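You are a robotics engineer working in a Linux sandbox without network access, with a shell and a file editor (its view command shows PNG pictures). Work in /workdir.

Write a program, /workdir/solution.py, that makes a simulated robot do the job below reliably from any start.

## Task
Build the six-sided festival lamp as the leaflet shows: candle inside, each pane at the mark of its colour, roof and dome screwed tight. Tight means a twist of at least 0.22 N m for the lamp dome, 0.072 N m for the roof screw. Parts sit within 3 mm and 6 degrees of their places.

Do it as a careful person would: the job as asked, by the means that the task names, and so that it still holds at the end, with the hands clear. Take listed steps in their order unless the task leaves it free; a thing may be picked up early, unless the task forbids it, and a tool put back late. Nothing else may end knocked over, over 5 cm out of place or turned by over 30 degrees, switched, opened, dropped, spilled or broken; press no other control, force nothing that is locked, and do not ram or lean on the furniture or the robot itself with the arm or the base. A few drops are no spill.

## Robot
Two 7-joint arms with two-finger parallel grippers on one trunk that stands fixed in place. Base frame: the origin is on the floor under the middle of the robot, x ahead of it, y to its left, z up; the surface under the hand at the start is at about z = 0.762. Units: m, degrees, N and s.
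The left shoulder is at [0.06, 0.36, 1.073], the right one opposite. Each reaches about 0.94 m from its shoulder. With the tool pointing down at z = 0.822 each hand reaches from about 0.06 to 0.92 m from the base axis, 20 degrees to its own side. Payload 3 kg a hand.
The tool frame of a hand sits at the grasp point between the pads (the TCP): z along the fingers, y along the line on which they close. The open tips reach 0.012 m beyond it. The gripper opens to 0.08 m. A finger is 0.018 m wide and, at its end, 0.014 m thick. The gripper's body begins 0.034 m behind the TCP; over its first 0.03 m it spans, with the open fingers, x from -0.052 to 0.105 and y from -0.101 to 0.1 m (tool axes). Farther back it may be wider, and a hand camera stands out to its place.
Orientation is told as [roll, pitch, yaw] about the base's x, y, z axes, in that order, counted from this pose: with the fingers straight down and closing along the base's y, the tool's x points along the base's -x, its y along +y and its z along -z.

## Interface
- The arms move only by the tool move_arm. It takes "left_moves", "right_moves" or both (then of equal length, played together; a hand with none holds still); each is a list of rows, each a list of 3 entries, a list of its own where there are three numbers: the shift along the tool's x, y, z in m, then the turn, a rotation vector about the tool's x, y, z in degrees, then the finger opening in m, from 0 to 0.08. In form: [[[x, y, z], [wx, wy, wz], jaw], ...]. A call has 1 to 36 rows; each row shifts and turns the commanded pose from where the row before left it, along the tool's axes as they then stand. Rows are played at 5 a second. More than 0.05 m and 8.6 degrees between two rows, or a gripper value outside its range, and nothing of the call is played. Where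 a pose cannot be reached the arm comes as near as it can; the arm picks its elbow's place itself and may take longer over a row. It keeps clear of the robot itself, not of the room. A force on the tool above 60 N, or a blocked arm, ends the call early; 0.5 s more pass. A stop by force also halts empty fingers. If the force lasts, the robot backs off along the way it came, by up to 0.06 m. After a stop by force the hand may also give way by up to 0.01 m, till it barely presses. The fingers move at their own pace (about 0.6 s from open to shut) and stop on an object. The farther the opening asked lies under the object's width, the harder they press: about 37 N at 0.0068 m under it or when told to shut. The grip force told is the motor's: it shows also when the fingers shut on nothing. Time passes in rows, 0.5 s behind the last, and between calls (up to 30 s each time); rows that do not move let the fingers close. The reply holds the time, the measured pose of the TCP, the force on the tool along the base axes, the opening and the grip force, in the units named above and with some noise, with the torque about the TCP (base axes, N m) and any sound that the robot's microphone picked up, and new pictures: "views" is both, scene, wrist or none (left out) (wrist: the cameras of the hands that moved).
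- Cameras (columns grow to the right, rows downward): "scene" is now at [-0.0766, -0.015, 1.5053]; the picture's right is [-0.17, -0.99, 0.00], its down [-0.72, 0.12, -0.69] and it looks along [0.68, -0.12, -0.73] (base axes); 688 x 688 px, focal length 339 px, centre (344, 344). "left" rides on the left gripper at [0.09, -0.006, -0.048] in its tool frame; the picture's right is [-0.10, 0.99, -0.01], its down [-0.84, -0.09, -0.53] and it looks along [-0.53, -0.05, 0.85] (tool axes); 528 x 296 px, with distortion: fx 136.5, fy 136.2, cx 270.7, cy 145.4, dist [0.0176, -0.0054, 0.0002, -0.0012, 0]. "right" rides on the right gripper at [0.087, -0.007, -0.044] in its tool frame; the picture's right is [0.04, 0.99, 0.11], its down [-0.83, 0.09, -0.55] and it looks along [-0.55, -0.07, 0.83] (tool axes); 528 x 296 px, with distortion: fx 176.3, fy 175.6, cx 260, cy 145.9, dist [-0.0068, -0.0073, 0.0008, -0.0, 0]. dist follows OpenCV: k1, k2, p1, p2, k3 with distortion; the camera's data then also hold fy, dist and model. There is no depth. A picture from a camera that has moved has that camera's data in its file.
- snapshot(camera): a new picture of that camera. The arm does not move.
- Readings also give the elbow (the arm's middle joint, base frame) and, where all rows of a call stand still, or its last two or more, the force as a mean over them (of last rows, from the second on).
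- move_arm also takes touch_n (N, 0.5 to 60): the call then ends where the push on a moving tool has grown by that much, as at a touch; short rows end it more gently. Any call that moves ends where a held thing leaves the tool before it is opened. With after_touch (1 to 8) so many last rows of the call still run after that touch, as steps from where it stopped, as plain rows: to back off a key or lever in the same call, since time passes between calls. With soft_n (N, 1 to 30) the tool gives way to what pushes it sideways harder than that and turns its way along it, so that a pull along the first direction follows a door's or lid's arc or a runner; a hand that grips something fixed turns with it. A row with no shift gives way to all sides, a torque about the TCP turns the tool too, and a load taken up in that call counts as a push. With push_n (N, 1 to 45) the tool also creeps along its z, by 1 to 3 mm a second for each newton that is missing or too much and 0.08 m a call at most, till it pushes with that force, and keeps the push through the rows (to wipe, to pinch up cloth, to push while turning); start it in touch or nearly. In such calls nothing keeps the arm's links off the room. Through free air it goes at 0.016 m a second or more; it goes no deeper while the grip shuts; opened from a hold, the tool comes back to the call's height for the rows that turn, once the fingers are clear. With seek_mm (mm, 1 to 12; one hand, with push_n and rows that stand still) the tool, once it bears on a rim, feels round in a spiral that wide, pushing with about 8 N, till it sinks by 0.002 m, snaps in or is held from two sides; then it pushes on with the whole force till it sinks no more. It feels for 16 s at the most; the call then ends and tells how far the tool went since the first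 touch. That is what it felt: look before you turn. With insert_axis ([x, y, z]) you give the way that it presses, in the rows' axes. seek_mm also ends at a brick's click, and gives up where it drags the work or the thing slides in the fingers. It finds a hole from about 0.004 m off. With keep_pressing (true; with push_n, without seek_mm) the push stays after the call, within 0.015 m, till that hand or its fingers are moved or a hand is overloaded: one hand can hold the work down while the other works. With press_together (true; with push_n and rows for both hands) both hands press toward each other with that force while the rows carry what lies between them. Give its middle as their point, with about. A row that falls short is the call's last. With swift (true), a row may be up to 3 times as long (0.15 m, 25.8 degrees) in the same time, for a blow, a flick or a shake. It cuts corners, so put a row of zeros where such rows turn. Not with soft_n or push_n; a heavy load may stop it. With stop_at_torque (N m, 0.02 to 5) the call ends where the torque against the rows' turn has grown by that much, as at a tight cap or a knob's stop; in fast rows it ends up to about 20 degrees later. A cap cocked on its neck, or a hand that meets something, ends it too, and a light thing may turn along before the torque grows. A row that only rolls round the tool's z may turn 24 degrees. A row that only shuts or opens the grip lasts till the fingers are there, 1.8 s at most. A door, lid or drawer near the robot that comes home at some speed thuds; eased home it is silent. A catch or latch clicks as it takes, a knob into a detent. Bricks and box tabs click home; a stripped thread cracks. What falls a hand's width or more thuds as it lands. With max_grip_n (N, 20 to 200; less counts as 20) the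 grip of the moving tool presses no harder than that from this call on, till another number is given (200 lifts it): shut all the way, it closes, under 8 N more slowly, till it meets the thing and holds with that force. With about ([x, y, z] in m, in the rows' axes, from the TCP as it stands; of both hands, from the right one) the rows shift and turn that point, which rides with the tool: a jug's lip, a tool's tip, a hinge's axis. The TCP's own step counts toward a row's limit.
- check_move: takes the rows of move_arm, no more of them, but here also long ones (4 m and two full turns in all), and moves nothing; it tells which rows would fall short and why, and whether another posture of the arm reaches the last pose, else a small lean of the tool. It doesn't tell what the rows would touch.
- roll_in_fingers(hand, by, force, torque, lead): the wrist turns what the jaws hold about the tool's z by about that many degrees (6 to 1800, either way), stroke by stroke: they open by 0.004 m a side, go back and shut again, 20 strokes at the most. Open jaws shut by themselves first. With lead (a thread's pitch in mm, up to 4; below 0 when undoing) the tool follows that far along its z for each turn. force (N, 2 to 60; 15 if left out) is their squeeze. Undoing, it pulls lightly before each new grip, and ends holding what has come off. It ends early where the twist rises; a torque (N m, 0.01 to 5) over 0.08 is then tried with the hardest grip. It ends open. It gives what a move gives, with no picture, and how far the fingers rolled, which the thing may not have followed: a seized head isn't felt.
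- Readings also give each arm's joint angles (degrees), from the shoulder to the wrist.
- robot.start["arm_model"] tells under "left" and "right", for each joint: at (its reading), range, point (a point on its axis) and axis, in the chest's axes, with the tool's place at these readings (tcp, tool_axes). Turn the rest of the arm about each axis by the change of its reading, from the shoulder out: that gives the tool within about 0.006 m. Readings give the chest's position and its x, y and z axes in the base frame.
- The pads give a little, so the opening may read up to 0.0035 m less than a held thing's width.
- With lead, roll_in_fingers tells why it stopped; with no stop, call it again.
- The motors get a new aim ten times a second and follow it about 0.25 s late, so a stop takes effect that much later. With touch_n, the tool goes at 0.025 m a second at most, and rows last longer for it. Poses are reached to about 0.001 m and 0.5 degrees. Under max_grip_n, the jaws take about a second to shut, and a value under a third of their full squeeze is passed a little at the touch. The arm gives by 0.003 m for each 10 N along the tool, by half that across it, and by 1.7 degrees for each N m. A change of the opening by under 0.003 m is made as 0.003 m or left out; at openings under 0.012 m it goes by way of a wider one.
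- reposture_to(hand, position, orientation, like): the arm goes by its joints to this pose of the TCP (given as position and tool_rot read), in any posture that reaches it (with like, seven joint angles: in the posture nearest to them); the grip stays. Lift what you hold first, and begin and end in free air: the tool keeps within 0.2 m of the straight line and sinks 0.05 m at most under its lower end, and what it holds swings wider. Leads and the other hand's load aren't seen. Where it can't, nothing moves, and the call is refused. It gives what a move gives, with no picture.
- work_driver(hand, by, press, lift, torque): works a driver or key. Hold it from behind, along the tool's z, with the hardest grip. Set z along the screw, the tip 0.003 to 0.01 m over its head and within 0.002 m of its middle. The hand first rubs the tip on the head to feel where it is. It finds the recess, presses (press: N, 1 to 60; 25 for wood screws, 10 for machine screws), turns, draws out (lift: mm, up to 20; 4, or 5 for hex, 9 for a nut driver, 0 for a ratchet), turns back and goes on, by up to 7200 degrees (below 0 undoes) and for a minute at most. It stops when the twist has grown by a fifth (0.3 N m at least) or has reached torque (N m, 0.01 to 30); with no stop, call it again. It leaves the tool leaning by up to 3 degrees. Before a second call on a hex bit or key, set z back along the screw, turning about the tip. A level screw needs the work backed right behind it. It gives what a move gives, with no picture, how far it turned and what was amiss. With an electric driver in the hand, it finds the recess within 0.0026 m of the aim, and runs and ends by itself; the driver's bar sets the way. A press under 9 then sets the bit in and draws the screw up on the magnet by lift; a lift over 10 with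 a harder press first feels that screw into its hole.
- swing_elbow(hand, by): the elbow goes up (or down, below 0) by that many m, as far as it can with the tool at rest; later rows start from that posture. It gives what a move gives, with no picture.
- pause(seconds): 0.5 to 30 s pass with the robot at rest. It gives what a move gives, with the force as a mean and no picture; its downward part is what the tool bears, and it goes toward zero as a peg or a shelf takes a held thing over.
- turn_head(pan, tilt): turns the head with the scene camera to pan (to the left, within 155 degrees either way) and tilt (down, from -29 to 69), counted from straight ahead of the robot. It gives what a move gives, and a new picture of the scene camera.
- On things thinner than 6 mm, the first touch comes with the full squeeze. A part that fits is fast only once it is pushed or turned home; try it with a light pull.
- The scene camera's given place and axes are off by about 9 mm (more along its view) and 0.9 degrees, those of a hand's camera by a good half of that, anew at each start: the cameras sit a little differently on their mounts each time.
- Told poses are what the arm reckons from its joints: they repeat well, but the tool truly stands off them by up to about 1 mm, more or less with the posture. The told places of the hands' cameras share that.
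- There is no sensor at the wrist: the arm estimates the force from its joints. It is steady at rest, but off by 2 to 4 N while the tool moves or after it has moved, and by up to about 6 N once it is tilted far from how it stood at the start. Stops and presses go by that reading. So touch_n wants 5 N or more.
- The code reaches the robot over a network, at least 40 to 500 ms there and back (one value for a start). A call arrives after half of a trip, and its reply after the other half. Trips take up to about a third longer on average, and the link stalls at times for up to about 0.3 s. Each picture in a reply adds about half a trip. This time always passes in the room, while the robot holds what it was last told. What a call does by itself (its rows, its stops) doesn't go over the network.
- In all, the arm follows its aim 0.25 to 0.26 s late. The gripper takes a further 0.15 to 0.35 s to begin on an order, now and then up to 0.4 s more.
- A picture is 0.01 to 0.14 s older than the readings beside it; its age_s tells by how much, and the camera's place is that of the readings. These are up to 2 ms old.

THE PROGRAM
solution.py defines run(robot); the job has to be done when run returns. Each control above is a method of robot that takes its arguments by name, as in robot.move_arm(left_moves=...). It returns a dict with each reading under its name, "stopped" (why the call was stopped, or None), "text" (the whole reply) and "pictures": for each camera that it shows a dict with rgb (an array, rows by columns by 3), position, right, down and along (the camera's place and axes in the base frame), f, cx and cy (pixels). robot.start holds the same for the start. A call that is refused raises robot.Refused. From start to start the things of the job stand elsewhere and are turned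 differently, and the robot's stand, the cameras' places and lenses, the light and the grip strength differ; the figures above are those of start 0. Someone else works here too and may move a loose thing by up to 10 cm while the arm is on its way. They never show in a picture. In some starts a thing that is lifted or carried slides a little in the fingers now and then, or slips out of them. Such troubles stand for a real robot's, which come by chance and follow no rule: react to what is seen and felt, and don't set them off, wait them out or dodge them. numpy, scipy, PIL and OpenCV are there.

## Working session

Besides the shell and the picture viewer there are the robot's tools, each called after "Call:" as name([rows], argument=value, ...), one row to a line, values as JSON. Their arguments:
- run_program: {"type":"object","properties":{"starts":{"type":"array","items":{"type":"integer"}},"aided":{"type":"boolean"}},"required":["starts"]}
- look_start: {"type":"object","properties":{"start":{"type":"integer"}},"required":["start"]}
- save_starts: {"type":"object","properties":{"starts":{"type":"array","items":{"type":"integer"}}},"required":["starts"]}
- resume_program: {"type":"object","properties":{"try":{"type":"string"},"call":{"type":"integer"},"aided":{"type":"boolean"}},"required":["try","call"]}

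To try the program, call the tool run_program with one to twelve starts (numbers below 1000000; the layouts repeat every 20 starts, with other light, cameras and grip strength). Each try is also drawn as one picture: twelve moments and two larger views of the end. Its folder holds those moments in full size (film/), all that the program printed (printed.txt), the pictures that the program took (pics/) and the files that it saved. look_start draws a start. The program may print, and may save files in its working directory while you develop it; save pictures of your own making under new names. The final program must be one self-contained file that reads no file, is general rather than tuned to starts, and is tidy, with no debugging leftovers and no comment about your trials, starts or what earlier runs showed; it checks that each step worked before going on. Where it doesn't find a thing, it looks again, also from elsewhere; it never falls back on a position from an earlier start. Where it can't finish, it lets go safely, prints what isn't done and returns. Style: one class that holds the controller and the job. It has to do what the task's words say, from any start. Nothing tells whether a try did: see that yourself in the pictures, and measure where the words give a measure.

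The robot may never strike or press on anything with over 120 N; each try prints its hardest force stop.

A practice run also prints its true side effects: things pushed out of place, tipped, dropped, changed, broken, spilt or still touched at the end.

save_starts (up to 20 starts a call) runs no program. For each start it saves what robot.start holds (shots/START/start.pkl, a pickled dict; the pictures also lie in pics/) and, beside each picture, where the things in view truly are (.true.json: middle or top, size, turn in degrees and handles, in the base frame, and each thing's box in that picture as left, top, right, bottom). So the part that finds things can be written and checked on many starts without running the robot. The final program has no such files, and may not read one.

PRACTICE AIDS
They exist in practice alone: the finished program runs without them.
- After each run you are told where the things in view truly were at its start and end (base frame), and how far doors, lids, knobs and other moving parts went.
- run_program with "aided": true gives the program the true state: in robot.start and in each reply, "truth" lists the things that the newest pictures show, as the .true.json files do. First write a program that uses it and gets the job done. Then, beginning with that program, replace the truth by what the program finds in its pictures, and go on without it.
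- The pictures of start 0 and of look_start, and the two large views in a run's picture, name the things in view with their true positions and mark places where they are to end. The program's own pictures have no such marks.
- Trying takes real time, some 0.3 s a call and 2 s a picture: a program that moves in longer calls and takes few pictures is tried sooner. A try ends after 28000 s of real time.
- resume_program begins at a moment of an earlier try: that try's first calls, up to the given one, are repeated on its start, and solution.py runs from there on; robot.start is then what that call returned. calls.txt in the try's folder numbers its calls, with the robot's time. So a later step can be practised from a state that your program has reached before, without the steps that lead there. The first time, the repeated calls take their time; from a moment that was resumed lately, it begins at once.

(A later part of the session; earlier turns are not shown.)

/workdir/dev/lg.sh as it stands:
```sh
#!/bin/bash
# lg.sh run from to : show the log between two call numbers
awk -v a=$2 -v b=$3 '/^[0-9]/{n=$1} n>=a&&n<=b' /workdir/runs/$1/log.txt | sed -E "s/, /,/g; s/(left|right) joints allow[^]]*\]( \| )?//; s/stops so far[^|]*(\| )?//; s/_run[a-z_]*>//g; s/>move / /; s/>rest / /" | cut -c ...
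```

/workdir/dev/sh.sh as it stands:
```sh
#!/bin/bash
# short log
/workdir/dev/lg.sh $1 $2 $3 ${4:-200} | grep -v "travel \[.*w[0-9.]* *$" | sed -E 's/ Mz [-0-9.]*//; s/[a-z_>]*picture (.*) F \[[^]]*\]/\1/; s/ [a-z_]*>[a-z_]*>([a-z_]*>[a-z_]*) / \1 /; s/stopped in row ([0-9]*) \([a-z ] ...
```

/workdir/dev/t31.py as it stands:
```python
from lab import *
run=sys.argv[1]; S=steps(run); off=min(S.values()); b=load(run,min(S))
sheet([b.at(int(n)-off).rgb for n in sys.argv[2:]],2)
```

Call:
run_program(starts=[121,122,123,125,126,129,130,134,135,136,138,139])

```text
start 121: the program ran to its end; ended at 411 s after 227 calls; force stops 0; side effects: none; picture: runs/057_start121/film.png
truly, at the start (base frame, m): blue mosaic pane middle [0.727, 0.237, 0.798], turned 178.0 degrees; yellow mosaic pane middle [0.52, 0.126, 0.798], turned 78.0 degrees; red mosaic pane middle [0.643, 0.123, 0.798], turned -3.0 degrees; blue mosaic pane middle [0.726, 0.117, 0.798], turned 146.0 degrees; yellow mosaic pane middle [0.561, 0.238, 0.798], turned 162.0 degrees; red mosaic pane middle [0.637, 0.238, 0.798], turned -91.0 degrees; battery candle middle [0.589, -0.2, 0.794], turned 171.0 degrees; lamp roof middle [0.56, -0.351, 0.764], turned -39.0 degrees; roof screw middle [0.508, -0.18, 0.761], turned -91.0 degrees; roof screw middle [0.508, -0.21, 0.761], turned -91.0 degrees; lamp dome middle [0.73, -0.244, 0.781], turned -8.0 degrees; electric cross screwdriver middle [0.715, -0.388, 0.905], turned -91.0 degrees; way bar (green end pushed in: it drives in; red: o middle [0.71, -0.388, 0.854], slid to 0.005 (shut -0.005, open 0.005); electric cross screwdriver shaft middle [0.715, -0.388, 0.801], turned to -0.0 degrees (shut 0.0, open 360.0); tool block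 middle [0.716, -0.387, 0.781], turned -91.0 degrees; lamp frame middle [0.654, -0.052, 0.807], turned -91.0 degrees
truly, at the end (base frame, m): blue mosaic pane middle [0.768, 0.192, 0.748], turned -180.0 degrees; yellow mosaic pane middle [0.626, -0.102, 0.814], turned 149.0 degrees; red mosaic pane middle [0.683, -0.102, 0.814], turned 30.0 degrees; blue mosaic pane middle [0.598, -0.052, 0.814], turned 89.0 degrees; yellow mosaic pane middle [0.683, -0.003, 0.814], turned 149.0 degrees; red mosaic pane middle [0.627, -0.001, 0.814], turned -151.0 degrees; battery candle middle [0.655, -0.053, 0.81], turned 175.0 degrees; lamp roof middle [0.56, -0.351, 0.764], turned -39.0 degrees; lamp dome middle [0.73, -0.244, 0.781], turned -8.0 degrees; electric cross screwdriver middle [0.715, -0.389, 0.905], turned -91.0 degrees; way bar (green end pushed in: it drives in; red: o middle [0.71, -0.388, 0.854], slid to 0.005 (shut -0.005, open 0.005)
truly, parts that move: way bar (green end pushed in: it drives in; red: o slides from -5 (shut) to 5 (open) mm: 5 at the start, 5 to 5 on the way, 5 at the end; electric cross screwdriver shaft turns from 0 (shut) to 360 (open) degrees: -0 at the start, -0 to -0 on the way, -0 at the end
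[95] Trouble with pane 2: the blue pane slipped out of the fingers
[220] Trouble with pane 6: there is no room for the left hand at the blue pane
[221] Trouble with pane 6: there is no room for the left hand at the blue pane
[222] Trouble with pane 6: there is no room for the left hand at the blue pane
[223] Trouble with pane 6: there is no room for the left hand at the blue pane
[224] Trouble with pane 6: there is no room for the left hand at the blue pane
[225] Trouble with pane 6: there is no room for the left hand at the blue pane
[226] Trouble with pane 6: there is no room for the left hand at the blue pane
[227] Trouble with pane 6: there is no room for the left hand at the blue pane
[227] Not done: pane 6, checking the frame, the roof, starting screw 1, starting screw 2, tightening screw 1, tightening screw 2, putting the screwdriver back, the dome, tightening the dome, checking the dome
[227] sim 409s real 569s

start 122: the program ran to its end; ended at 1060 s after 441 calls; force stops 0; side effects: none; picture: runs/057_start122/film.png
truly, at the start (base frame, m): red mosaic pane middle [0.475, 0.093, 0.849], turned -5.0 degrees; blue mosaic pane middle [0.573, 0.205, 0.849], turned 170.0 degrees; yellow mosaic pane middle [0.421, 0.085, 0.849], turned 84.0 degrees; red mosaic pane middle [0.576, 0.077, 0.849], turned -172.0 degrees; blue mosaic pane middle [0.417, 0.215, 0.849], turned -153.0 degrees; yellow mosaic pane middle [0.488, 0.209, 0.849], turned 95.0 degrees; battery candle middle [0.389, -0.241, 0.845], turned -44.0 degrees; lamp roof middle [0.373, -0.348, 0.816], turned 41.0 degrees; lamp dome middle [0.53, -0.263, 0.832], turned 142.0 degrees; electric cross screwdriver middle [0.524, -0.425, 0.956], turned -96.0 degrees;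 way bar (green end pushed in: it drives in; red: o middle [0.519, -0.425, 0.906], slid to 0.005 (shut -0.005, open 0.005); tool block middle [0.525, -0.425, 0.832], turned -96.0 degrees; festival lamp leaflet middle [0.8, -0.101, 0.927], turned -96.0 degrees; lamp frame middle [0.496, -0.085, 0.858], turned -96.0 degrees; lamp board middle [0.476, -0.083, 0.801], turned -96.0 degrees
truly, at the end (base frame, m): red mosaic pane middle [0.556, -0.091, 0.865], turned 82.0 degrees; blue mosaic pane middle [0.534, -0.038, 0.865], turned -38.0 degrees; yellow mosaic pane middle [0.521, -0.136, 0.865], turned -158.0 degrees; red mosaic pane middle [0.443, -0.075, 0.865], turned -98.0 degrees; blue mosaic pane middle [0.465, -0.129, 0.865], turned -38.0 degrees; yellow mosaic pane middle [0.478, -0.03, 0.865], turned -158.0 degrees; battery candle middle [0.5, -0.083, 0.861], turned -47.0 degrees; lamp roof middle [0.499, -0.083, 0.932], turned 82.0 degrees; roof screw middle [0.49, -0.149, 0.921], turned 132.0 degrees; roof screw middle [0.508, -0.018, 0.921], turned -101.0 degrees; lamp dome middle [0.499, -0.083, 0.958], turned 127.0 degrees; electric cross screwdriver middle [0.524, -0.421, 0.956], turned -96.0 degrees; way bar (green end pushed in: it drives in; red: o middle [0.52, -0.422, 0.906], slid to 0.005 (shut -0.005, open 0.005); electric cross screwdriver shaft middle [0.526, -0.424, 0.852], turned to -3680.4 degrees (shut 0.0, open 360.0); tool block middle [0.526, -0.424, 0.832], turned -96.0 degrees
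truly, parts that move: way bar (green end pushed in: it drives in; red: o slides from -5 (shut) to 5 (open) mm: 5 at the start, 5 to 5 on the way, 5 at the end; electric cross screwdriver shaft turns from 0 (shut) to 360 (open) degrees: 0 at the start, -3680.4 to 0 on the way, -3680.4 at the end
[441] The lamp is built.
[441] sim 1060s real 1537s

start 123: the program ran to its end; ended at 1042 s after 437 calls; force stops 0; side effects: none; picture: runs/057_start123/film.png
truly, at the start (base frame, m): yellow mosaic pane middle [0.555, 0.1, 0.858], turned 19.0 degrees; red mosaic pane middle [0.647, 0.232, 0.858], turned -101.0 degrees; blue mosaic pane middle [0.592, 0.21, 0.858], turned -105.0 degrees; yellow mosaic pane middle [0.49, 0.22, 0.858], turned -174.0 degrees; red mosaic pane middle [0.68, 0.102, 0.858], turned 5.0 degrees; blue mosaic pane middle [0.486, 0.101, 0.858], turned 151.0 degrees; battery candle middle [0.536, -0.209, 0.854], turned -28.0 degrees; lamp roof middle [0.509, -0.346, 0.824], turned -123.0 degrees; roof screw middle [0.456, -0.2, 0.821], turned 82.0 degrees; roof screw middle [0.457, -0.23, 0.821], turned -89.0 degrees; lamp dome middle [0.692, -0.236, 0.841], turned -151.0 degrees; electric cross screwdriver middle [0.668, -0.402, 0.965], turned -89.0 degrees; way bar (green end pushed in: it drives in; red: o middle [0.664, -0.402, 0.914], slid to 0.005 (shut -0.005, open 0.005); electric cross screwdriver shaft middle [0.669, -0.401, 0.861], turned to -0.0 degrees (shut 0.0, open 360.0); tool block middle [0.67, -0.401, 0.841], turned -89.0 degrees; lamp frame middle [0.599, -0.068, 0.867], turned -89.0 degrees
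truly, at the end (base frame, m): yellow mosaic pane middle [0.658, -0.065, 0.874], turned 90.0 degrees; red mosaic pane middle [0.573, -0.115, 0.874], turned -30.0 degrees; blue mosaic pane middle [0.572, -0.017, 0.874], turned -150.0 degrees; yellow mosaic pane middle [0.544, -0.067, 0.874], turned 90.0 degrees; red mosaic pane middle [0.629, -0.016, 0.874], turned 150.0 degrees; blue mosaic pane middle [0.63, -0.115, 0.874], turned -150.0 degrees; battery candle middle [0.602, -0.066, 0.87], turned -29.0 degrees; lamp roof middle [0.601, -0.065, 0.94], turned -90.0 degrees; lamp dome middle [0.601, -0.065, 0.967], turned 166.0 degrees; electric cross screwdriver middle [0.668, -0.399, 0.964], turned -89.0 degrees; way bar (green end pushed in: it drives in; red: o middle [0.664, -0.4, 0.914], slid to 0.005 (shut -0.005, open 0.005); electric cross screwdriver shaft middle [0.67, -0.401, 0.861], turned to -3610.9 degrees (shut 0.0, open 360.0); tool block middle [0.67, -0.401, 0.841], turned -89.0 degrees
truly, parts that move: way bar (green end pushed in: it drives in; red: o slides from -5 (shut) to 5 (open) mm: 5 at the start, 5 to 5 on the way, 5 at the end; electric cross screwdriver shaft turns from 0 (shut) to 360 (open) degrees: -0 at the start, -3610.9 to -0 on the way, -3610.9 at the end
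[437] The lamp is built.
[437] sim 1042s real 1488s

start 125: the program ran to its end; ended at 333 s after 154 calls; force stops 0; side effects: none; picture: runs/057_start125/film.png
truly, at the start (base frame, m): yellow mosaic pane middle [0.52, 0.245, 0.841], turned 152.0 degrees; red mosaic pane middle [0.375, 0.226, 0.841], turned -177.0 degrees; blue mosaic pane middle [0.349, 0.117, 0.841], turned 108.0 degrees; yellow mosaic pane middle [0.434, 0.216, 0.841], turned 39.0 degrees; red mosaic pane middle [0.432, 0.108, 0.841], turned -1.0 degrees; blue mosaic pane middle [0.531, 0.127, 0.841], turned 96.0 degrees; battery candle middle [0.465, -0.174, 0.837], turned -39.0 degrees; lamp roof middle [0.424, -0.357, 0.807], turned 75.0 degrees; roof screw middle [0.354, -0.198, 0.804], turned 113.0 degrees; roof screw middle [0.356, -0.228, 0.804], turned -86.0 degrees; lamp dome middle [0.569, -0.227, 0.824], turned -16.0 degrees; electric cross screwdriver middle [0.576, -0.39, 0.948], turned -86.0 degrees; way bar (green end pushed in: it drives in; red: o middle [0.571, -0.39, 0.897], slid to 0.005 (shut -0.005, open 0.005); electric cross screwdriver shaft middle [0.577, -0.389, 0.844], turned to 0.0 degrees (shut 0.0, open 360.0); tool block middle [0.577, -0.389, 0.824], turned -86.0 degrees; lamp frame middle [0.489, -0.059, 0.85], turned -86.0 degrees
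truly, at the end (base frame, m): yellow mosaic pane middle [0.52, 0.245, 0.841], turned 152.0 degrees; red mosaic pane middle [0.375, 0.226, 0.841], turned -177.0 degrees; blue mosaic pane middle [0.349, 0.117, 0.841], turned 108.0 degrees; yellow mosaic pane middle [0.434, 0.216, 0.841], turned 39.0 degrees; red mosaic pane middle [0.432, 0.108, 0.841], turned -1.0 degrees; blue mosaic pane middle [0.531, 0.127, 0.841], turned 96.0 degrees; battery candle middle [0.463, -0.039, 0.831], turned 137.0 degrees; lamp roof middle [0.424, -0.357, 0.807], turned 75.0 degrees; roof screw middle [0.354, -0.198, 0.804], turned 113.0 degrees; lamp dome middle [0.569, -0.227, 0.824], turned -16.0 degrees; electric cross screwdriver middle [0.576, -0.39, 0.948], turned -86.0 degrees; way bar (green end pushed in: it drives in; red: o middle [0.571, -0.39, 0.897], slid to 0.005 (shut -0.005, open 0.005); tool block middle [0.577, -0.389, 0.824], turned -86.0 degrees
truly, parts that move: way bar (green end pushed in: it drives in; red: o slides from -5 (shut) to 5 (open) mm: 5 at the start, 5 to 5 on the way, 5 at the end; electric cross screwdriver shaft turns from 0 (shut) to 360 (open) degrees: 0 at the start, 0 to 0 on the way, -0 at the end
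[67] Trouble with the candle: the candle isn't in its seat
[138] Trouble with the candle: the right hand doesn't get there
[139] Trouble with the candle: the right hand doesn't get there
[140] Trouble with the candle: the right hand doesn't get there
[141] Trouble with the candle: the right hand doesn't get there
[142] Trouble with the candle: the right hand doesn't get there
[143] Trouble with the candle: the right hand doesn't get there
[144] Trouble with the candle: the right hand doesn't get there
[145] Trouble with clearing the right hand: the right hand doesn't get there
[146] Trouble with clearing the right hand: the right hand doesn't get there
[147] Trouble with clearing the right hand: the right hand doesn't get there
[148] Trouble with clearing the right hand: the right hand doesn't get there
[149] Trouble with clearing the right hand: the right hand doesn't get there
[150] Trouble with clearing the right hand: the right hand doesn't get there
[151] Trouble with clearing the right hand: the right hand doesn't get there
[154] Not done: the candle, pane 1, pane 2, pane 3, pane 4, pane 5, pane 6, checking the frame, the roof, starting screw 1, starting screw 2, tightening screw 1, tightening screw 2, putting the screwdriver back, the dome, tightening the dome, checking the dome
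[154] sim 333s real 324s

start 126: the program ran to its end; ended at 1111 s after 442 calls; force stops 0; side effects: none; picture: runs/057_start126/film.png
truly, at the start (base frame, m): blue mosaic pane middle [0.692, 0.124, 0.802], turned 74.0 degrees; red mosaic pane middle [0.622, 0.13, 0.802], turned 172.0 degrees; yellow mosaic pane middle [0.527, 0.014, 0.802], turned -10.0 degrees; blue mosaic pane middle [0.607, 0.013, 0.802], turned -12.0 degrees; red mosaic pane middle [0.686, 0.005, 0.802], turned 170.0 degrees; yellow mosaic pane middle [0.543, 0.136, 0.802], turned 12.0 degrees; battery candle middle [0.54, -0.289, 0.798], turned -174.0 degrees; lamp roof middle [0.517, -0.487, 0.769], turned 172.0 degrees; roof screw middle [0.464, -0.257, 0.757], turned 51.0 degrees; roof screw middle [0.456, -0.316, 0.757], turned 149.0 degrees; lamp dome middle [0.714, -0.321, 0.785], turned -99.0 degrees; electric cross screwdriver middle [0.679, -0.455, 0.909], turned -94.0 degrees; way bar (green end pushed in: it drives in; red: o middle [0.675, -0.456, 0.858], slid to 0.005 (shut -0.005, open 0.005); electric cross screwdriver shaft middle [0.681, -0.458, 0.805], turned to 0.1 degrees (shut 0.0, open 360.0); tool block middle [0.681, -0.458, 0.785], turned -93.0 degrees; lamp frame middle [0.63, -0.153, 0.811], turned -92.0 degrees
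truly, at the end (base frame, m): blue mosaic pane middle [0.574, -0.15, 0.818], turned -93.0 degrees; red mosaic pane middle [0.663, -0.105, 0.818], turned -33.0 degrees; yellow mosaic pane middle [0.606, -0.102, 0.818], turned -153.0 degrees; blue mosaic pane middle [0.689, -0.155, 0.818], turned 87.0 degrees; red mosaic pane middle [0.6, -0.2, 0.818], turned -33.0 degrees; yellow mosaic pane middle [0.656, -0.203, 0.818], turned 27.0 degrees; battery candle middle [0.631, -0.152, 0.814], turned 156.0 degrees; lamp roof middle [0.631, -0.153, 0.885], turned 86.0 degrees; lamp dome middle [0.631, -0.153, 0.911], turned -138.0 degrees; electric cross screwdriver middle [0.679, -0.455, 0.909], turned -95.0 degrees; way bar (green end pushed in: it drives in; red: o middle [0.675, -0.456, 0.858], slid to 0.005 (shut -0.005, open 0.005); electric cross screwdriver shaft middle [0.681, -0.457, 0.805], turned to -3744.9 degrees (shut 0.0, open 360.0); tool block middle [0.681, -0.458, 0.785], turned -93.0 degrees
truly, parts that move: way bar (green end pushed in: it drives in; red: o slides from -5 (shut) to 5 (open) mm: 5 at the start, 5 to 5 on the way, 5 at the end; electric cross screwdriver shaft turns from 0 (shut) to 360 (open) degrees: 0.1 at the start, -3744.9 to 0.1 on the way, -3744.9 at the end
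[442] The lamp is built.
[442] sim 1110s real 1559s

start 129: the program ran to its end; ended at 1017 s after 432 calls; force stops 0; side effects: none; picture: runs/057_start129/film.png
truly, at the start (base frame, m): yellow mosaic pane middle [0.63, 0.082, 0.806], turned -7.0 degrees; blue mosaic pane middle [0.462, 0.099, 0.806], turned 25.0 degrees; red mosaic pane middle [0.527, -0.006, 0.806], turned 93.0 degrees; yellow mosaic pane middle [0.632, -0.036, 0.806], turned 30.0 degrees; blue mosaic pane middle [0.552, 0.091, 0.806], turned -17.0 degrees; red mosaic pane middle [0.452, -0.021, 0.806], turned -29.0 degrees; battery candle middle [0.442, -0.338, 0.802], turned 87.0 degrees; lamp roof middle [0.409, -0.509, 0.772], turned 144.0 degrees; roof screw middle [0.392, -0.317, 0.769], turned 101.0 degrees; roof screw middle [0.39, -0.347, 0.769], turned -118.0 degrees; lamp dome middle [0.567, -0.414, 0.789], turned -165.0 degrees; electric cross screwdriver middle [0.583, -0.539, 0.913], turned -95.0 degrees; way bar (green end pushed in: it drives in; red: o middle [0.579, -0.538, 0.862], slid to 0.005 (shut -0.005, open 0.005); tool block middle [0.585, -0.538, 0.789], turned -95.0 degrees; lamp frame middle [0.548, -0.199, 0.815], turned -95.0 degrees; lamp board middle [0.528, -0.198, 0.758], turned -95.0 degrees
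truly, at the end (base frame, m): yellow mosaic pane middle [0.607, -0.205, 0.822], turned 83.0 degrees; blue mosaic pane middle [0.584, -0.153, 0.822], turned -37.0 degrees; red mosaic pane middle [0.574, -0.251, 0.822], turned 23.0 degrees; yellow mosaic pane middle [0.493, -0.192, 0.822], turned -97.0 degrees; blue mosaic pane middle [0.516, -0.245, 0.822], turned 143.0 degrees; red mosaic pane middle [0.528, -0.146, 0.822], turned -157.0 degrees; battery candle middle [0.55, -0.199, 0.818], turned 55.0 degrees; lamp roof middle [0.551, -0.198, 0.888], turned 84.0 degrees; lamp dome middle [0.551, -0.198, 0.915], turned -83.0 degrees; electric cross screwdriver middle [0.586, -0.536, 0.913], turned -95.0 degrees; way bar (green end pushed in: it drives in; red: o middle [0.581, -0.537, 0.862], slid to 0.005 (shut -0.005, open 0.005); electric cross screwdriver shaft middle [0.585, -0.538, 0.809], turned to -3602.9 degrees (shut 0.0, open 360.0); tool block middle [0.585, -0.538, 0.789], turned -95.0 degrees
truly, parts that move: way bar (green end pushed in: it drives in; red: o slides from -5 (shut) to 5 (open) mm: 5 at the start, 5 to 5 on the way, 5 at the end; electric cross screwdriver shaft turns from 0 (shut) to 360 (open) degrees: 0 at the start, -3602.9 to 0 on the way, -3602.9 at the end
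[432] The lamp is built.
[432] sim 1016s real 1489s

start 130: the program ran to its end; ended at 973 s after 424 calls; force stops 0; side effects: none; picture: runs/057_start130/film.png
truly, at the start (base frame, m): yellow mosaic pane middle [0.615, 0.291, 0.786], turned 11.0 degrees; blue mosaic pane middle [0.7, 0.167, 0.786], turned 177.0 degrees; red mosaic pane middle [0.684, 0.29, 0.786], turned -12.0 degrees; yellow mosaic pane middle [0.622, 0.165, 0.786], turned 169.0 degrees; blue mosaic pane middle [0.52, 0.168, 0.786], turned -10.0 degrees; red mosaic pane middle [0.53, 0.287, 0.786], turned 14.0 degrees; battery candle middle [0.557, -0.171, 0.782], turned 11.0 degrees; lamp roof middle [0.551, -0.279, 0.752], turned 164.0 degrees; lamp dome middle [0.662, -0.207, 0.769], turned -108.0 degrees; electric cross screwdriver middle [0.691, -0.339, 0.893], turned -90.0 degrees; way bar (green end pushed in: it drives in; red: o middle [0.687, -0.338, 0.842], slid to 0.005 (shut -0.005, open 0.005); electric cross screwdriver shaft middle [0.692, -0.338, 0.789], turned to 0.0 degrees (shut 0.0, open 360.0); tool block middle [0.692, -0.338, 0.769], turned -90.0 degrees; lamp frame middle [0.629, -0.003, 0.795], turned -90.0 degrees; lamp board middle [0.609, -0.003, 0.738], turned -90.0 degrees
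truly, at the end (base frame, m): yellow mosaic pane middle [0.69, -0.005, 0.802], turned 88.0 degrees; blue mosaic pane middle [0.601, -0.051, 0.802], turned 148.0 degrees; red mosaic pane middle [0.658, -0.054, 0.802], turned -152.0 degrees; yellow mosaic pane middle [0.575, -0.001, 0.802], turned 88.0 degrees; blue mosaic pane middle [0.663, 0.045, 0.802], turned -32.0 degrees; red mosaic pane middle [0.606, 0.048, 0.802], turned -152.0 degrees; battery candle middle [0.632, -0.003, 0.798], turned 12.0 degrees; lamp roof middle [0.633, -0.002, 0.868], turned -92.0 degrees; lamp dome middle [0.633, -0.002, 0.895], turned 13.0 degrees; electric cross screwdriver middle [0.69, -0.336, 0.893], turned -91.0 degrees
truly, parts that move: way bar (green end pushed in: it drives in; red: o slides from -5 (shut) to 5 (open) mm: 5 at the start, 5 to 5 on the way, 5 at the end; electric cross screwdriver shaft turns from 0 (shut) to 360 (open) degrees: 0 at the start, -3709.6 to 0 on the way, -3709.6 at the end
[424] The lamp is built.
[424] sim 973s real 1418s

start 134: the program ran to its end; ended at 1023 s after 430 calls; force stops 0; side effects: none; picture: runs/057_start134/film.png
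truly, at the start (base frame, m): red mosaic pane middle [0.57, 0.097, 0.842], turned 170.0 degrees; blue mosaic pane middle [0.574, 0.217, 0.842], turned 17.0 degrees; yellow mosaic pane middle [0.494, 0.098, 0.842], turned -1.0 degrees; red mosaic pane middle [0.39, 0.103, 0.842], turned 15.0 degrees; blue mosaic pane middle [0.484, 0.22, 0.842], turned 167.0 degrees; yellow mosaic pane middle [0.404, 0.225, 0.842], turned 168.0 degrees; battery candle middle [0.402, -0.202, 0.838], turned 104.0 degrees; lamp roof middle [0.375, -0.369, 0.808], turned 145.0 degrees; lamp dome middle [0.532, -0.291, 0.825], turned 41.0 degrees; electric cross screwdriver middle [0.547, -0.408, 0.949], turned -92.0 degrees; way bar (green end pushed in: it drives in; red: o middle [0.542, -0.408, 0.898], slid to 0.005 (shut -0.005, open 0.005); tool block middle [0.548, -0.408, 0.825], turned -92.0 degrees; lamp frame middle [0.494, -0.071, 0.851], turned -92.0 degrees; lamp board middle [0.474, -0.07, 0.794], turned -92.0 degrees; festival lamp leaflet middle [0.798, -0.095, 0.92], turned -98.0 degrees
truly, at the end (base frame, m): red mosaic pane middle [0.439, -0.066, 0.858], turned 87.0 degrees; blue mosaic pane middle [0.464, -0.117, 0.858], turned 147.0 degrees; yellow mosaic pane middle [0.469, -0.019, 0.858], turned 27.0 degrees; red mosaic pane middle [0.553, -0.072, 0.858], turned 87.0 degrees; blue mosaic pane middle [0.526, -0.021, 0.858], turned -33.0 degrees; yellow mosaic pane middle [0.521, -0.121, 0.858], turned -153.0 degrees; battery candle middle [0.495, -0.07, 0.854], turned 104.0 degrees; lamp roof middle [0.496, -0.068, 0.924], turned 87.0 degrees; roof screw middle [0.499, -0.003, 0.913], turned 72.0 degrees; lamp dome middle [0.496, -0.068, 0.951], turned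 131.0 degrees; electric cross screwdriver middle [0.551, -0.405, 0.949], turned -92.0 degrees; way bar (green end pushed in: it drives in; red: o middle [0.545, -0.406, 0.898], slid to 0.005 (shut -0.005, open 0.005); electric cross screwdriver shaft middle [0.549, -0.408, 0.845], turned to -3680.0 degrees (shut 0.0, open 360.0); tool block middle [0.548, -0.408, 0.825], turned -92.0 degrees
truly, parts that move: way bar (green end pushed in: it drives in; red: o slides from -5 (shut) to 5 (open) mm: 5 at the start, 5 to 5 on the way, 5 at the end; electric cross screwdriver shaft turns from 0 (shut) to 360 (open) degrees: 0 at the start, -3680 to 0 on the way, -3680 at the end
[430] The lamp is built.
[430] sim 1023s real 1541s

start 135: the program ran to its end; ended at 1157 s after 498 calls; force stops 0; side effects: none; picture: runs/057_start135/film.png
truly, at the start (base frame, m): blue mosaic pane middle [0.518, 0.327, 0.777], turned -163.0 degrees; red mosaic pane middle [0.421, 0.196, 0.777], turned -86.0 degrees; yellow mosaic pane middle [0.35, 0.189, 0.777], turned -147.0 degrees; blue mosaic pane middle [0.354, 0.308, 0.777], turned 173.0 degrees; red mosaic pane middle [0.501, 0.212, 0.777], turned 151.0 degrees; yellow mosaic pane middle [0.428, 0.318, 0.777], turned 167.0 degrees; battery candle middle [0.422, -0.117, 0.773], turned 170.0 degrees; lamp roof middle [0.376, -0.301, 0.743], turned 64.0 degrees; roof screw middle [0.33, -0.096, 0.74], turned 63.0 degrees; roof screw middle [0.348, -0.142, 0.74], turned -84.0 degrees; lamp dome middle [0.576, -0.162, 0.76], turned 55.0 degrees; electric cross screwdriver middle [0.574, -0.296, 0.884], turned -84.0 degrees; way bar (green end pushed in: it drives in; red: o middle [0.569,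 -0.297, 0.833], slid to 0.005 (shut -0.005, open 0.005); electric cross screwdriver shaft middle [0.574, -0.296, 0.78], turned to -0.0 degrees (shut 0.0, open 360.0); tool block middle [0.575, -0.296, 0.76], turned -84.0 degrees; lamp frame middle [0.477, 0.031, 0.786], turned -84.0 degrees
truly, at the end (base frame, m): blue mosaic pane middle [0.422, 0.028, 0.793], turned 95.0 degrees; red mosaic pane middle [0.455, -0.02, 0.793], turned -25.0 degrees; yellow mosaic pane middle [0.511, -0.015, 0.793], turned -145.0 degrees; blue mosaic pane middle [0.536, 0.037, 0.793], turned 95.0 degrees; red mosaic pane middle [0.503, 0.084, 0.793], turned 155.0 degrees; yellow mosaic pane middle [0.445, 0.079, 0.793], turned -145.0 degrees; battery candle middle [0.478, 0.032, 0.789], turned 140.0 degrees; lamp roof middle [0.478, 0.033, 0.859], turned 95.0 degrees; roof screw middle [0.484, -0.034, 0.848], turned 65.0 degrees; roof screw middle [0.472, 0.098, 0.848], turned -62.0 degrees; lamp dome middle [0.478, 0.033, 0.886], turned 173.0 degrees
truly, parts that move: way bar (green end pushed in: it drives in; red: o slides from -5 (shut) to 5 (open) mm: 5 at the start, 5 to 5 on the way, 5 at the end; electric cross screwdriver shaft turns from 0 (shut) to 360 (open) degrees: -0 at the start, -3755.4 to -0 on the way, -3755.4 at the end
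[313] Trouble with starting screw 2: the screw isn't where it was seen
[401] Trouble with tightening screw 1: the screw isn't tight yet
[498] The lamp is built.
[498] sim 1157s real 1610s

start 136: the program ran to its end; ended at 929 s after 418 calls; force stops 0; side effects: none; picture: runs/057_start136/film.png
truly, at the start (base frame, m): yellow mosaic pane middle [0.549, 0.206, 0.846], turned 18.0 degrees; blue mosaic pane middle [0.622, 0.205, 0.846], turned -178.0 degrees; red mosaic pane middle [0.532, 0.319, 0.846], turned -167.0 degrees; yellow mosaic pane middle [0.442, 0.315, 0.846], turned 148.0 degrees; blue mosaic pane middle [0.636, 0.325, 0.846], turned 14.0 degrees; red mosaic pane middle [0.447, 0.195, 0.846], turned -162.0 degrees; battery candle middle [0.493, -0.146, 0.842], turned 56.0 degrees; lamp roof middle [0.483, -0.281, 0.813], turned -122.0 degrees; lamp dome middle [0.598, -0.138, 0.829], turned 2.0 degrees; electric cross screwdriver middle [0.641, -0.303, 0.953], turned -88.0 degrees; way bar (green end pushed in: it drives in; red: o middle [0.637, -0.303, 0.903], slid to 0.005 (shut -0.005, open 0.005); lamp frame middle [0.564, 0.03, 0.855], turned -88.0 degrees; tool block middle [0.642, -0.302, 0.829], turned -88.0 degrees; lamp board middle [0.544, 0.029, 0.798], turned -88.0 degrees; festival lamp leaflet middle [0.845, -0.018, 0.925], turned -90.0 degrees
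truly, at the end (base frame, m): yellow mosaic pane middle [0.623, 0.034, 0.862], turned 92.0 degrees; blue mosaic pane middle [0.593, 0.082, 0.862], turned -28.0 degrees; red mosaic pane middle [0.535, 0.081, 0.862], turned 32.0 degrees; yellow mosaic pane middle [0.509, 0.031, 0.862], turned 92.0 degrees; blue mosaic pane middle [0.539, -0.019, 0.862], turned -28.0 degrees; red mosaic pane middle [0.597, -0.016, 0.862], turned -148.0 degrees; battery candle middle [0.566, 0.032, 0.858], turned 57.0 degrees; lamp roof middle [0.566, 0.032, 0.929], turned -88.0 degrees; lamp dome middle [0.566, 0.032, 0.955], turned -13.0 degrees; electric cross screwdriver middle [0.643, -0.302, 0.953], turned -88.0 degrees
truly, parts that move: way bar (green end pushed in: it drives in; red: o slides from -5 (shut) to 5 (open) mm: 5 at the start, 5 to 5 on the way, 5 at the end; electric cross screwdriver shaft turns from 0 (shut) to 360 (open) degrees: -0 at the start, -3689.1 to -0 on the way, -3689.1 at the end
[418] The lamp is built.
[418] sim 929s real 1331s

start 138: the program ran to its end; ended at 937 s after 428 calls; force stops 0; side effects: none; picture: runs/057_start138/film.png
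truly, at the start (base frame, m): yellow mosaic pane middle [0.656, 0.266, 0.817], turned 34.0 degrees; red mosaic pane middle [0.462, 0.123, 0.817], turned 108.0 degrees; blue mosaic pane middle [0.55, 0.258, 0.817], turned 88.0 degrees; yellow mosaic pane middle [0.638, 0.152, 0.817], turned 100.0 degrees; red mosaic pane middle [0.566, 0.145, 0.817], turned -172.0 degrees; blue mosaic pane middle [0.491, 0.264, 0.817], turned -98.0 degrees; battery candle middle [0.497, -0.191, 0.813], turned 19.0 degrees; lamp roof middle [0.476, -0.303, 0.783], turned 87.0 degrees; roof screw middle [0.423, -0.142, 0.771], turned 57.0 degrees; lamp dome middle [0.66, -0.197, 0.8], turned 46.0 degrees; electric cross screwdriver middle [0.653, -0.324, 0.924], turned -90.0 degrees; way bar (green end pushed in: it drives in; red: o middle [0.647, -0.325, 0.873], slid to 0.005 (shut -0.005, open 0.005); electric cross screwdriver shaft middle [0.651, -0.326, 0.82], turned to 0.1 degrees (shut 0.0, open 360.0); tool block middle [0.651, -0.326, 0.8], turned -90.0 degrees; lamp frame middle [0.587, -0.015, 0.826], turned -89.0 degrees; lamp board middle [0.567, -0.024, 0.769], turned -90.0 degrees
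truly, at the end (base frame, m): yellow mosaic pane middle [0.644, -0.014, 0.833], turned -88.0 degrees; red mosaic pane middle [0.56, -0.065, 0.833], turned 152.0 degrees; blue mosaic pane middle [0.556, 0.033, 0.833], turned 32.0 degrees; yellow mosaic pane middle [0.53, -0.018, 0.833], turned 92.0 degrees; red mosaic pane middle [0.613, 0.035, 0.833], turned -28.0 degrees; blue mosaic pane middle [0.617, -0.064, 0.833], turned 32.0 degrees; battery candle middle [0.587, -0.016, 0.829], turned 20.0 degrees; lamp roof middle [0.588, -0.016, 0.899], turned 92.0 degrees; lamp dome middle [0.588, -0.016, 0.926], turned 167.0 degrees; electric cross screwdriver middle [0.653, -0.324, 0.924], turned -90.0 degrees
truly, parts that move: way bar (green end pushed in: it drives in; red: o slides from -5 (shut) to 5 (open) mm: 5 at the start, 5 to 5 on the way, 5 at the end; electric cross screwdriver shaft turns from 0 (shut) to 360 (open) degrees: 0.1 at the start, -3664.3 to 0.1 on the way, -3664.3 at the end
[428] The lamp is built.
[428] sim 937s real 1196s

start 139: the program ran to its end; ended at 1060 s after 504 calls; force stops 0; side effects: none; picture: runs/057_start139/film.png
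truly, at the start (base frame, m): red mosaic pane middle [0.466, 0.237, 0.81], turned -144.0 degrees; blue mosaic pane middle [0.658, 0.139, 0.81], turned 161.0 degrees; yellow mosaic pane middle [0.48, 0.118, 0.81], turned 177.0 degrees; red mosaic pane middle [0.627, 0.269, 0.81], turned 144.0 degrees; blue mosaic pane middle [0.545, 0.127, 0.81], turned -178.0 degrees; yellow mosaic pane middle [0.573, 0.239, 0.81], turned 92.0 degrees; battery candle middle [0.562, -0.228, 0.806], turned -133.0 degrees; lamp roof middle [0.548, -0.357, 0.776], turned -36.0 degrees; roof screw middle [0.48, -0.184, 0.773], turned -83.0 degrees; roof screw middle [0.484, -0.214, 0.773], turned -53.0 degrees; lamp dome middle [0.708, -0.254, 0.793], turned 35.0 degrees; electric cross screwdriver middle [0.712, -0.363, 0.917], turned -83.0 degrees; way bar (green end pushed in: it drives in; red: o middle [0.707, -0.364, 0.866], slid to 0.005 (shut -0.005, open 0.005); electric cross screwdriver shaft middle [0.713, -0.363, 0.813], turned to -0.0 degrees (shut 0.0, open 360.0); tool block middle [0.713, -0.363, 0.793], turned -83.0 degrees; lamp frame middle [0.609, -0.038, 0.819], turned -83.0 degrees
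truly, at the end (base frame, m): red mosaic pane middle [0.553, -0.043, 0.826], turned 96.0 degrees; blue mosaic pane middle [0.588, -0.09, 0.826], turned 156.0 degrees; yellow mosaic pane middle [0.644, -0.084, 0.826], turned 36.0 degrees; red mosaic pane middle [0.667, -0.032, 0.826], turned 96.0 degrees; blue mosaic pane middle [0.634, 0.015, 0.826], turned -24.0 degrees; yellow mosaic pane middle [0.577, 0.009, 0.826], turned 36.0 degrees; battery candle middle [0.611, -0.036, 0.822], turned -132.0 degrees; lamp roof middle [0.611, -0.038, 0.892], turned -84.0 degrees; lamp dome middle [0.611, -0.038, 0.919], turned 141.0 degrees; electric cross screwdriver middle [0.713, -0.362, 0.917], turned -83.0 degrees; way bar (green end pushed in: it drives in; red: o middle [0.708, -0.362, 0.866], slid to 0.005 (shut -0.005, open 0.005)
truly, parts that move: way bar (green end pushed in: it drives in; red: o slides from -5 (shut) to 5 (open) mm: 5 at the start, 5 to 5 on the way, 5 at the end; electric cross screwdriver shaft turns from 0 (shut) to 360 (open) degrees: -0 at the start, -3738.3 to -0 on the way, -3738.3 at the end
[126] Trouble with the candle: the candle doesn't go into its place
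[504] The lamp is built.
[504] sim 1060s real 1542s
```

```bash
cd /workdir; dev/sh.sh 057_start125 32 70 190 | grep -v "^[0-9]* t[0-9]* [rl] \[" | sed -E 's/ [a-z_]*>[a-z_]*>([a-z_]*) / \1 /' | head -40;  dev/sh.sh 057_start125 70 140 260 | grep "search\|!!!\|^13[6-9]" | head -20
```

```text
    search screwdriver  True [0.71] [575.7,-389.7,795.0,0.3,-0.2,3.6] 
    search tool block  True [0.84] [576.4,-389.1,789.4,0.0,0.0,3.8] 
    search candle  True [0.81] [464.9,-174.1,788.8,0.0,0.0,3.8] 
    search roof  True [0.81] [423.6,-357.7,789.1,-0.0,0.0,165.3] 
    search dome  True [0.67] [568.8,-227.4,789.1,-0.0,0.0,-1.7] 
    search screw holder  True [0.88] [354.9,-213.7,789.5,-0.0,0.0,3.9] 
    search pane stand  True [0.65] [458.4,108.5,789.2,0.0,-0.0,4.0] 
    search pane stand  True [0.65] [368.7,103.2,789.0,0.0,0.0,4.3] 
    search pane stand  True [0.62] [548.6,113.9,789.4,0.0,-0.0,2.4] 
    search pane stand  False [0.25] None 
    search pane stand  False [0.25] None 
    search pane stand  False [0.25] None 
    ['yellow','red','blue','yellow','red','blue'] [('left',[1.7,5.3,5.3,-0.0,-0.5,0.3],[0.9900000095367432,1.0299999713897705,0.9800000190734863]),('right',[6.3,1.1,-3.8,0.0,0.2,0.0],[0.9499
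=== 1 the candle (call 32)
    search candle  True [0.81,0.7] [465.0,-174.4,788.4,0.0,-0.0,3.8] 
38 t100 r take>settle [464.7,-174.7,902.2] [0.1,0.0,63.5] F [0.4,0.6,-0.7] w56.0  
39 t103 r take_by_top>take [465.1,-173.8,865.7] [0.1,0.0,64.0] F [-0.7,-1.4,-0.9] w56.0  r13 TOUCH
40 t104 r lift>lift [465.2,-173.9,866.9] [0.1,0.0,64.0] F [0.5,-1.2,-2.0] w56.0  
41 t106 r take>grip [465.3,-173.9,866.9] [0.0,0.0,64.0] F [0.7,-1.5,-1.9] w36.9  
42 t108 r lift>lift [464.8,-174.7,941.9] [0.1,0.0,64.0] F [-1.2,-0.6,-2.1] w36.9  
    search candle HELD True [0.73] [0.6,-0.0,77.7,-179.4,0.4,-120.0] 
    search frame  True [0.86,0.74] [489.5,-59.2,788.6,-0.0,-0.0,3.8] 
48 t116 r settle [491.2,-57.4,997.6] [0.1,0.5,63.7] F [-0.9,-0.1,-1.1] w36.9  
49 t117 r settle [489.8,-57.5,996.8] [0.1,0.5,63.7] F [-1.1,0.0,-0.9] w36.9  
50 t118 r settle [489.7,-58.7,996.7] [0.1,0.6,63.7] F [-0.8,0.7,-1.8] w36.9  
51 t119 r settle [491.2,-57.6,997.1] [0.1,0.6,63.7] F [0.4,-0.1,-1.9] w36.9  
52 t121 r bring>settle [489.3,-58.4,897.0] [0.1,0.5,63.7] F [0.2,-0.5,-2.2] w36.9  
53 t122 r bring>settle [491.0,-57.6,896.5] [0.1,0.6,63.7] F [-0.2,-1.3,-1.7] w36.9  
54 t122 r bring>settle [489.6,-58.4,896.1] [0.1,0.5,63.7] F [0.0,-0.2,-1.6] w36.9  
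55 t123 r bring>settle [489.6,-58.4,896.0] [0.1,0.6,63.7] F [-0.1,-0.1,-1.5] w36.9  
56 t126 r lift>lift [490.3,-57.9,883.2] [0.1,0.6,63.7] F [-1.0,0.1,-2.1] w36.9  r13 TOUCH
57 t128 r grip [490.2,-57.9,882.8] [0.1,0.6,63.7] F [-1.1,0.5,-3.4] w56.0  
58 t129 r lift>lift [489.9,-58.2,932.6] [0.1,0.6,63.7] F [-0.8,0.8,-2.1] w56.0  
    search frame  True [0.79,0.69] [489.6,-59.4,788.8,-0.0,-0.0,3.8] 
67 t147 r grip [448.4,-67.7,1014.2] [0.1,0.4,-10.3] F [-0.3,-0.5,-1.2] w0.0  heard: thud
!!! Trouble with the candle: the candle isn't in its seat
    search candle  False [0.29,0.27] None 
    search candle  False [0.24,0.28] None 
    search candle  False [0.33,0.3] None 
    search candle  False [0.33,0.3] None 
    search candle  False [0.25,0.28] None 
    search candle  False [0.36,0.33] None 
    search candle  False [0.26,0.27] None 
    search candle  False [0.2,0.35] None 
137 t309 r [520.8,35.8,1052.1] [0.1,0.1,80.1] w0.0 PIC 
138 t311 r picture_from>travel [558.4,69.7,1071.6] [0.0,-0.1,116.2] F [0.7,0.1,-0.7] w0.0  right hand out of reach,approached as far as the arm can: row 6 (row 6: joint 1 at its end (1 is at the shoulder); short by 0.006 m and 4.0 de
!!! Trouble with the candle: the right hand doesn't get there
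139 t312 r park>travel [558.3,67.1,1091.7] [-0.5,0.1,115.9] F [-2.0,1.1,-1.2] w0.0  right hand out of reach,approached as far as the arm can: row 1 (row 1: joint 1 at its end (1 is at the shoulder); short by 0.01 m and 0.0 degrees)
!!! Trouble with the candle: the right hand doesn't get there
!!! Trouble with the candle: the right hand doesn't get there
```

```bash
cd /workdir && dev/sh.sh 057_start139 32 140 190 | grep "search\|!!!\|TOUCH\|===\|grip" | sed -E 's/ [a-z_]*>[a-z_]*>([a-z_]*) / \1 /' | awk 'NR<11||NR>22' | head -24; dev/sh.sh 057_start135 396 412 230 | grep "search\|!!!\|turned"
```

```text
    search screwdriver  True [0.79] [712.1,-362.9,764.2,0.2,-0.4,6.6] 
    search tool block  True [0.84] [711.8,-362.8,758.3,0.0,0.0,6.6] 
    search candle  True [0.86] [560.9,-227.7,758.7,0.0,-0.0,6.7] 
    search roof  True [0.85] [546.5,-356.1,758.1,-0.0,0.0,53.7] 
    search dome  True [0.67] [707.1,-253.6,758.1,0.0,0.0,20.2] 
    search screw holder  True [0.87] [481.8,-198.7,759.2,-0.0,0.0,6.8] 
    search pane stand  True [0.66] [569.0,128.1,758.5,0.0,-0.0,7.5] 
    search pane stand  False [0.36] None 
    search pane stand  False [0.36] None 
    search pane stand  False [0.36] None 
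70 t141 r lift>lift [608.6,-37.7,857.1] [-0.2,0.9,52.1] F [0.2,0.0,1.0] w36.7  r6 TOUCH
74 t145 r lift>lift [609.8,-38.5,857.3] [-0.2,0.8,52.1] F [-0.9,-0.7,1.4] w36.7  r5 TOUCH
80 t151 r lift>lift [613.0,-37.1,857.7] [0.2,0.9,52.6] F [-1.3,-0.1,-1.0] w36.7  r4 TOUCH
86 t157 r lift>lift [611.4,-35.4,857.7] [-0.5,0.9,52.0] F [0.2,-0.3,0.0] w36.7  r5 TOUCH
89 t160 r lift>lift [611.1,-35.1,857.5] [0.1,0.7,52.1] F [-0.8,-0.1,1.0] w36.7  r5 TOUCH
95 t166 r lift>lift [608.0,-34.6,857.3] [-0.9,0.8,52.3] F [1.0,-1.8,0.7] w36.7  r5 TOUCH
99 t170 r lift>lift [608.4,-34.4,857.6] [0.2,0.5,52.3] F [-0.1,-0.7,-1.3] w36.7  r5 TOUCH
103 t175 r lift>lift [607.0,-36.1,857.4] [0.2,0.6,52.3] F [0.4,-0.3,-0.6] w36.7  r5 TOUCH
106 t178 r lift>lift [606.5,-36.8,857.7] [0.0,1.0,52.3] F [-1.1,0.2,0.1] w36.7  r5 TOUCH
109 t182 r lift>lift [607.4,-38.0,857.3] [-0.4,0.8,51.8] F [-0.6,0.6,-0.6] w36.7  r6 TOUCH
113 t186 r lift>lift [608.9,-38.7,857.1] [0.0,1.0,52.3] F [-0.6,0.4,0.1] w36.7  r5 TOUCH
119 t192 r lift>lift [610.6,-39.3,856.9] [0.0,0.5,52.4] F [-0.1,2.2,-0.4] w36.7  r6 TOUCH
122 t196 r lift>lift [610.6,-38.7,856.9] [-0.5,0.8,52.3] F [-0.9,1.0,0.1] w36.7  r6 TOUCH
125 t199 r lift>lift [611.5,-38.6,857.0] [-0.3,0.9,52.0] F [-1.3,-0.3,1.0] w36.7  r5 TOUCH
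    search screwdriver HELD True [0.78] [-0.7,0.8,196.4,-179.5,-0.2,-90.8] 
    search roof  True [0.84,0.72] [478.0,31.6,840.3,0.0,0.0,-174.1] 
400 t861 r drive_screw [472.7,99.9,1049.4] [-0.3,0.7,66.5] F [0.1,0.2,-6.4] w41.8  heard: click | turned: 0.0 | stopped: the twist has grown
!!! Trouble with tightening screw 1: the screw isn't tight yet
    search screwdriver HELD True [0.75] [-0.1,0.9,196.4,-179.7,-0.2,-90.6] 
    search roof  True [0.91,0.79] [477.6,31.6,840.5,0.0,0.0,-174.2] 
408 t892 r drive_screw [469.9,99.0,1049.3] [-0.7,0.2,96.4] F [0.1,0.3,-7.9] w41.8  heard: click | turned: 0.0 | stopped: the twist has grown
```

```bash
cd /workdir/dev && ./lg.sh 057_start125 56 68 260 | cut -c1-200| sed -E 's/ [a-z_>]*>([a-z_]*>[a-z_]*) / \1 /'; python t31.py 057_start125 60 62 64 66
```

```text
56 t126 r lift>lift [490.3,-57.9,883.2] [0.1,0.6,63.7] F [-1.0,0.1,-2.1] Mz -0.01 w36.9  stopped in row 13 (right hand): TOUCH
57 t128 r let_go>grip [490.2,-57.9,882.8] [0.1,0.6,63.7] F [-1.1,0.5,-3.4] Mz -0.01 w56.0  
58 t129 r lift>lift [489.9,-58.2,932.6] [0.1,0.6,63.7] F [-0.8,0.8,-2.1] Mz 0.08 w56.0  
59 t131 r picture_from>travel [508.0,-66.6,947.4] [0.3,0.6,103.7] F [-0.7,-1.1,-2.2] Mz 0.07 w56.0  
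60 t132 r picture_from>picture [508.0,-66.5,947.3] [0.3,0.6,103.6] F [-0.5,-1.1,-2.1] Mz 0.07 w56.0 PIC 
61 t134 r picture_from>travel [526.6,-79.9,1013.8] [0.3,-0.2,129.8] F [-1.8,0.8,-1.5] Mz 0.17 w56.0  
62 t135 r picture_from>picture [526.5,-79.8,1014.0] [0.3,-0.1,129.8] F [-1.9,0.8,-1.4] Mz 0.17 w56.0 PIC 
63 t138 r picture_from>travel [483.2,-100.2,1015.4] [-0.2,-0.2,60.2] F [1.2,0.5,-0.6] Mz 0.05 w56.0  
64 t139 r picture_from>picture [483.2,-100.1,1015.4] [-0.2,-0.2,60.3] F [1.1,0.3,-0.9] Mz 0.05 w56.0 PIC 
65 t142 r picture_from>travel [448.5,-66.9,1013.4] [0.0,0.4,-10.4] F [-0.6,-0.8,-2.2] Mz 0.03 w56.0  
66 t143 r picture_from>picture [448.5,-66.9,1013.5] [0.0,0.4,-10.3] F [-0.7,-1.0,-2.4] Mz 0.02 w56.0 PIC 
    search frame  True [0.79,0.69] [489.6,-59.4,788.8,-0.0,-0.0,3.8] 
67 t147 r confirm>grip [448.4,-67.7,1014.2] [0.1,0.4,-10.3] F [-0.3,-0.5,-1.2] Mz -0.05 w0.0  heard: thud
!!! Trouble with the candle: the candle isn't in its seat
68 t149 r picture_from>travel [404.0,-78.2,1052.0] [-0.2,-0.3,0.1] F [-0.1,-0.6,-0.2] Mz 0.01 w0.0  
```

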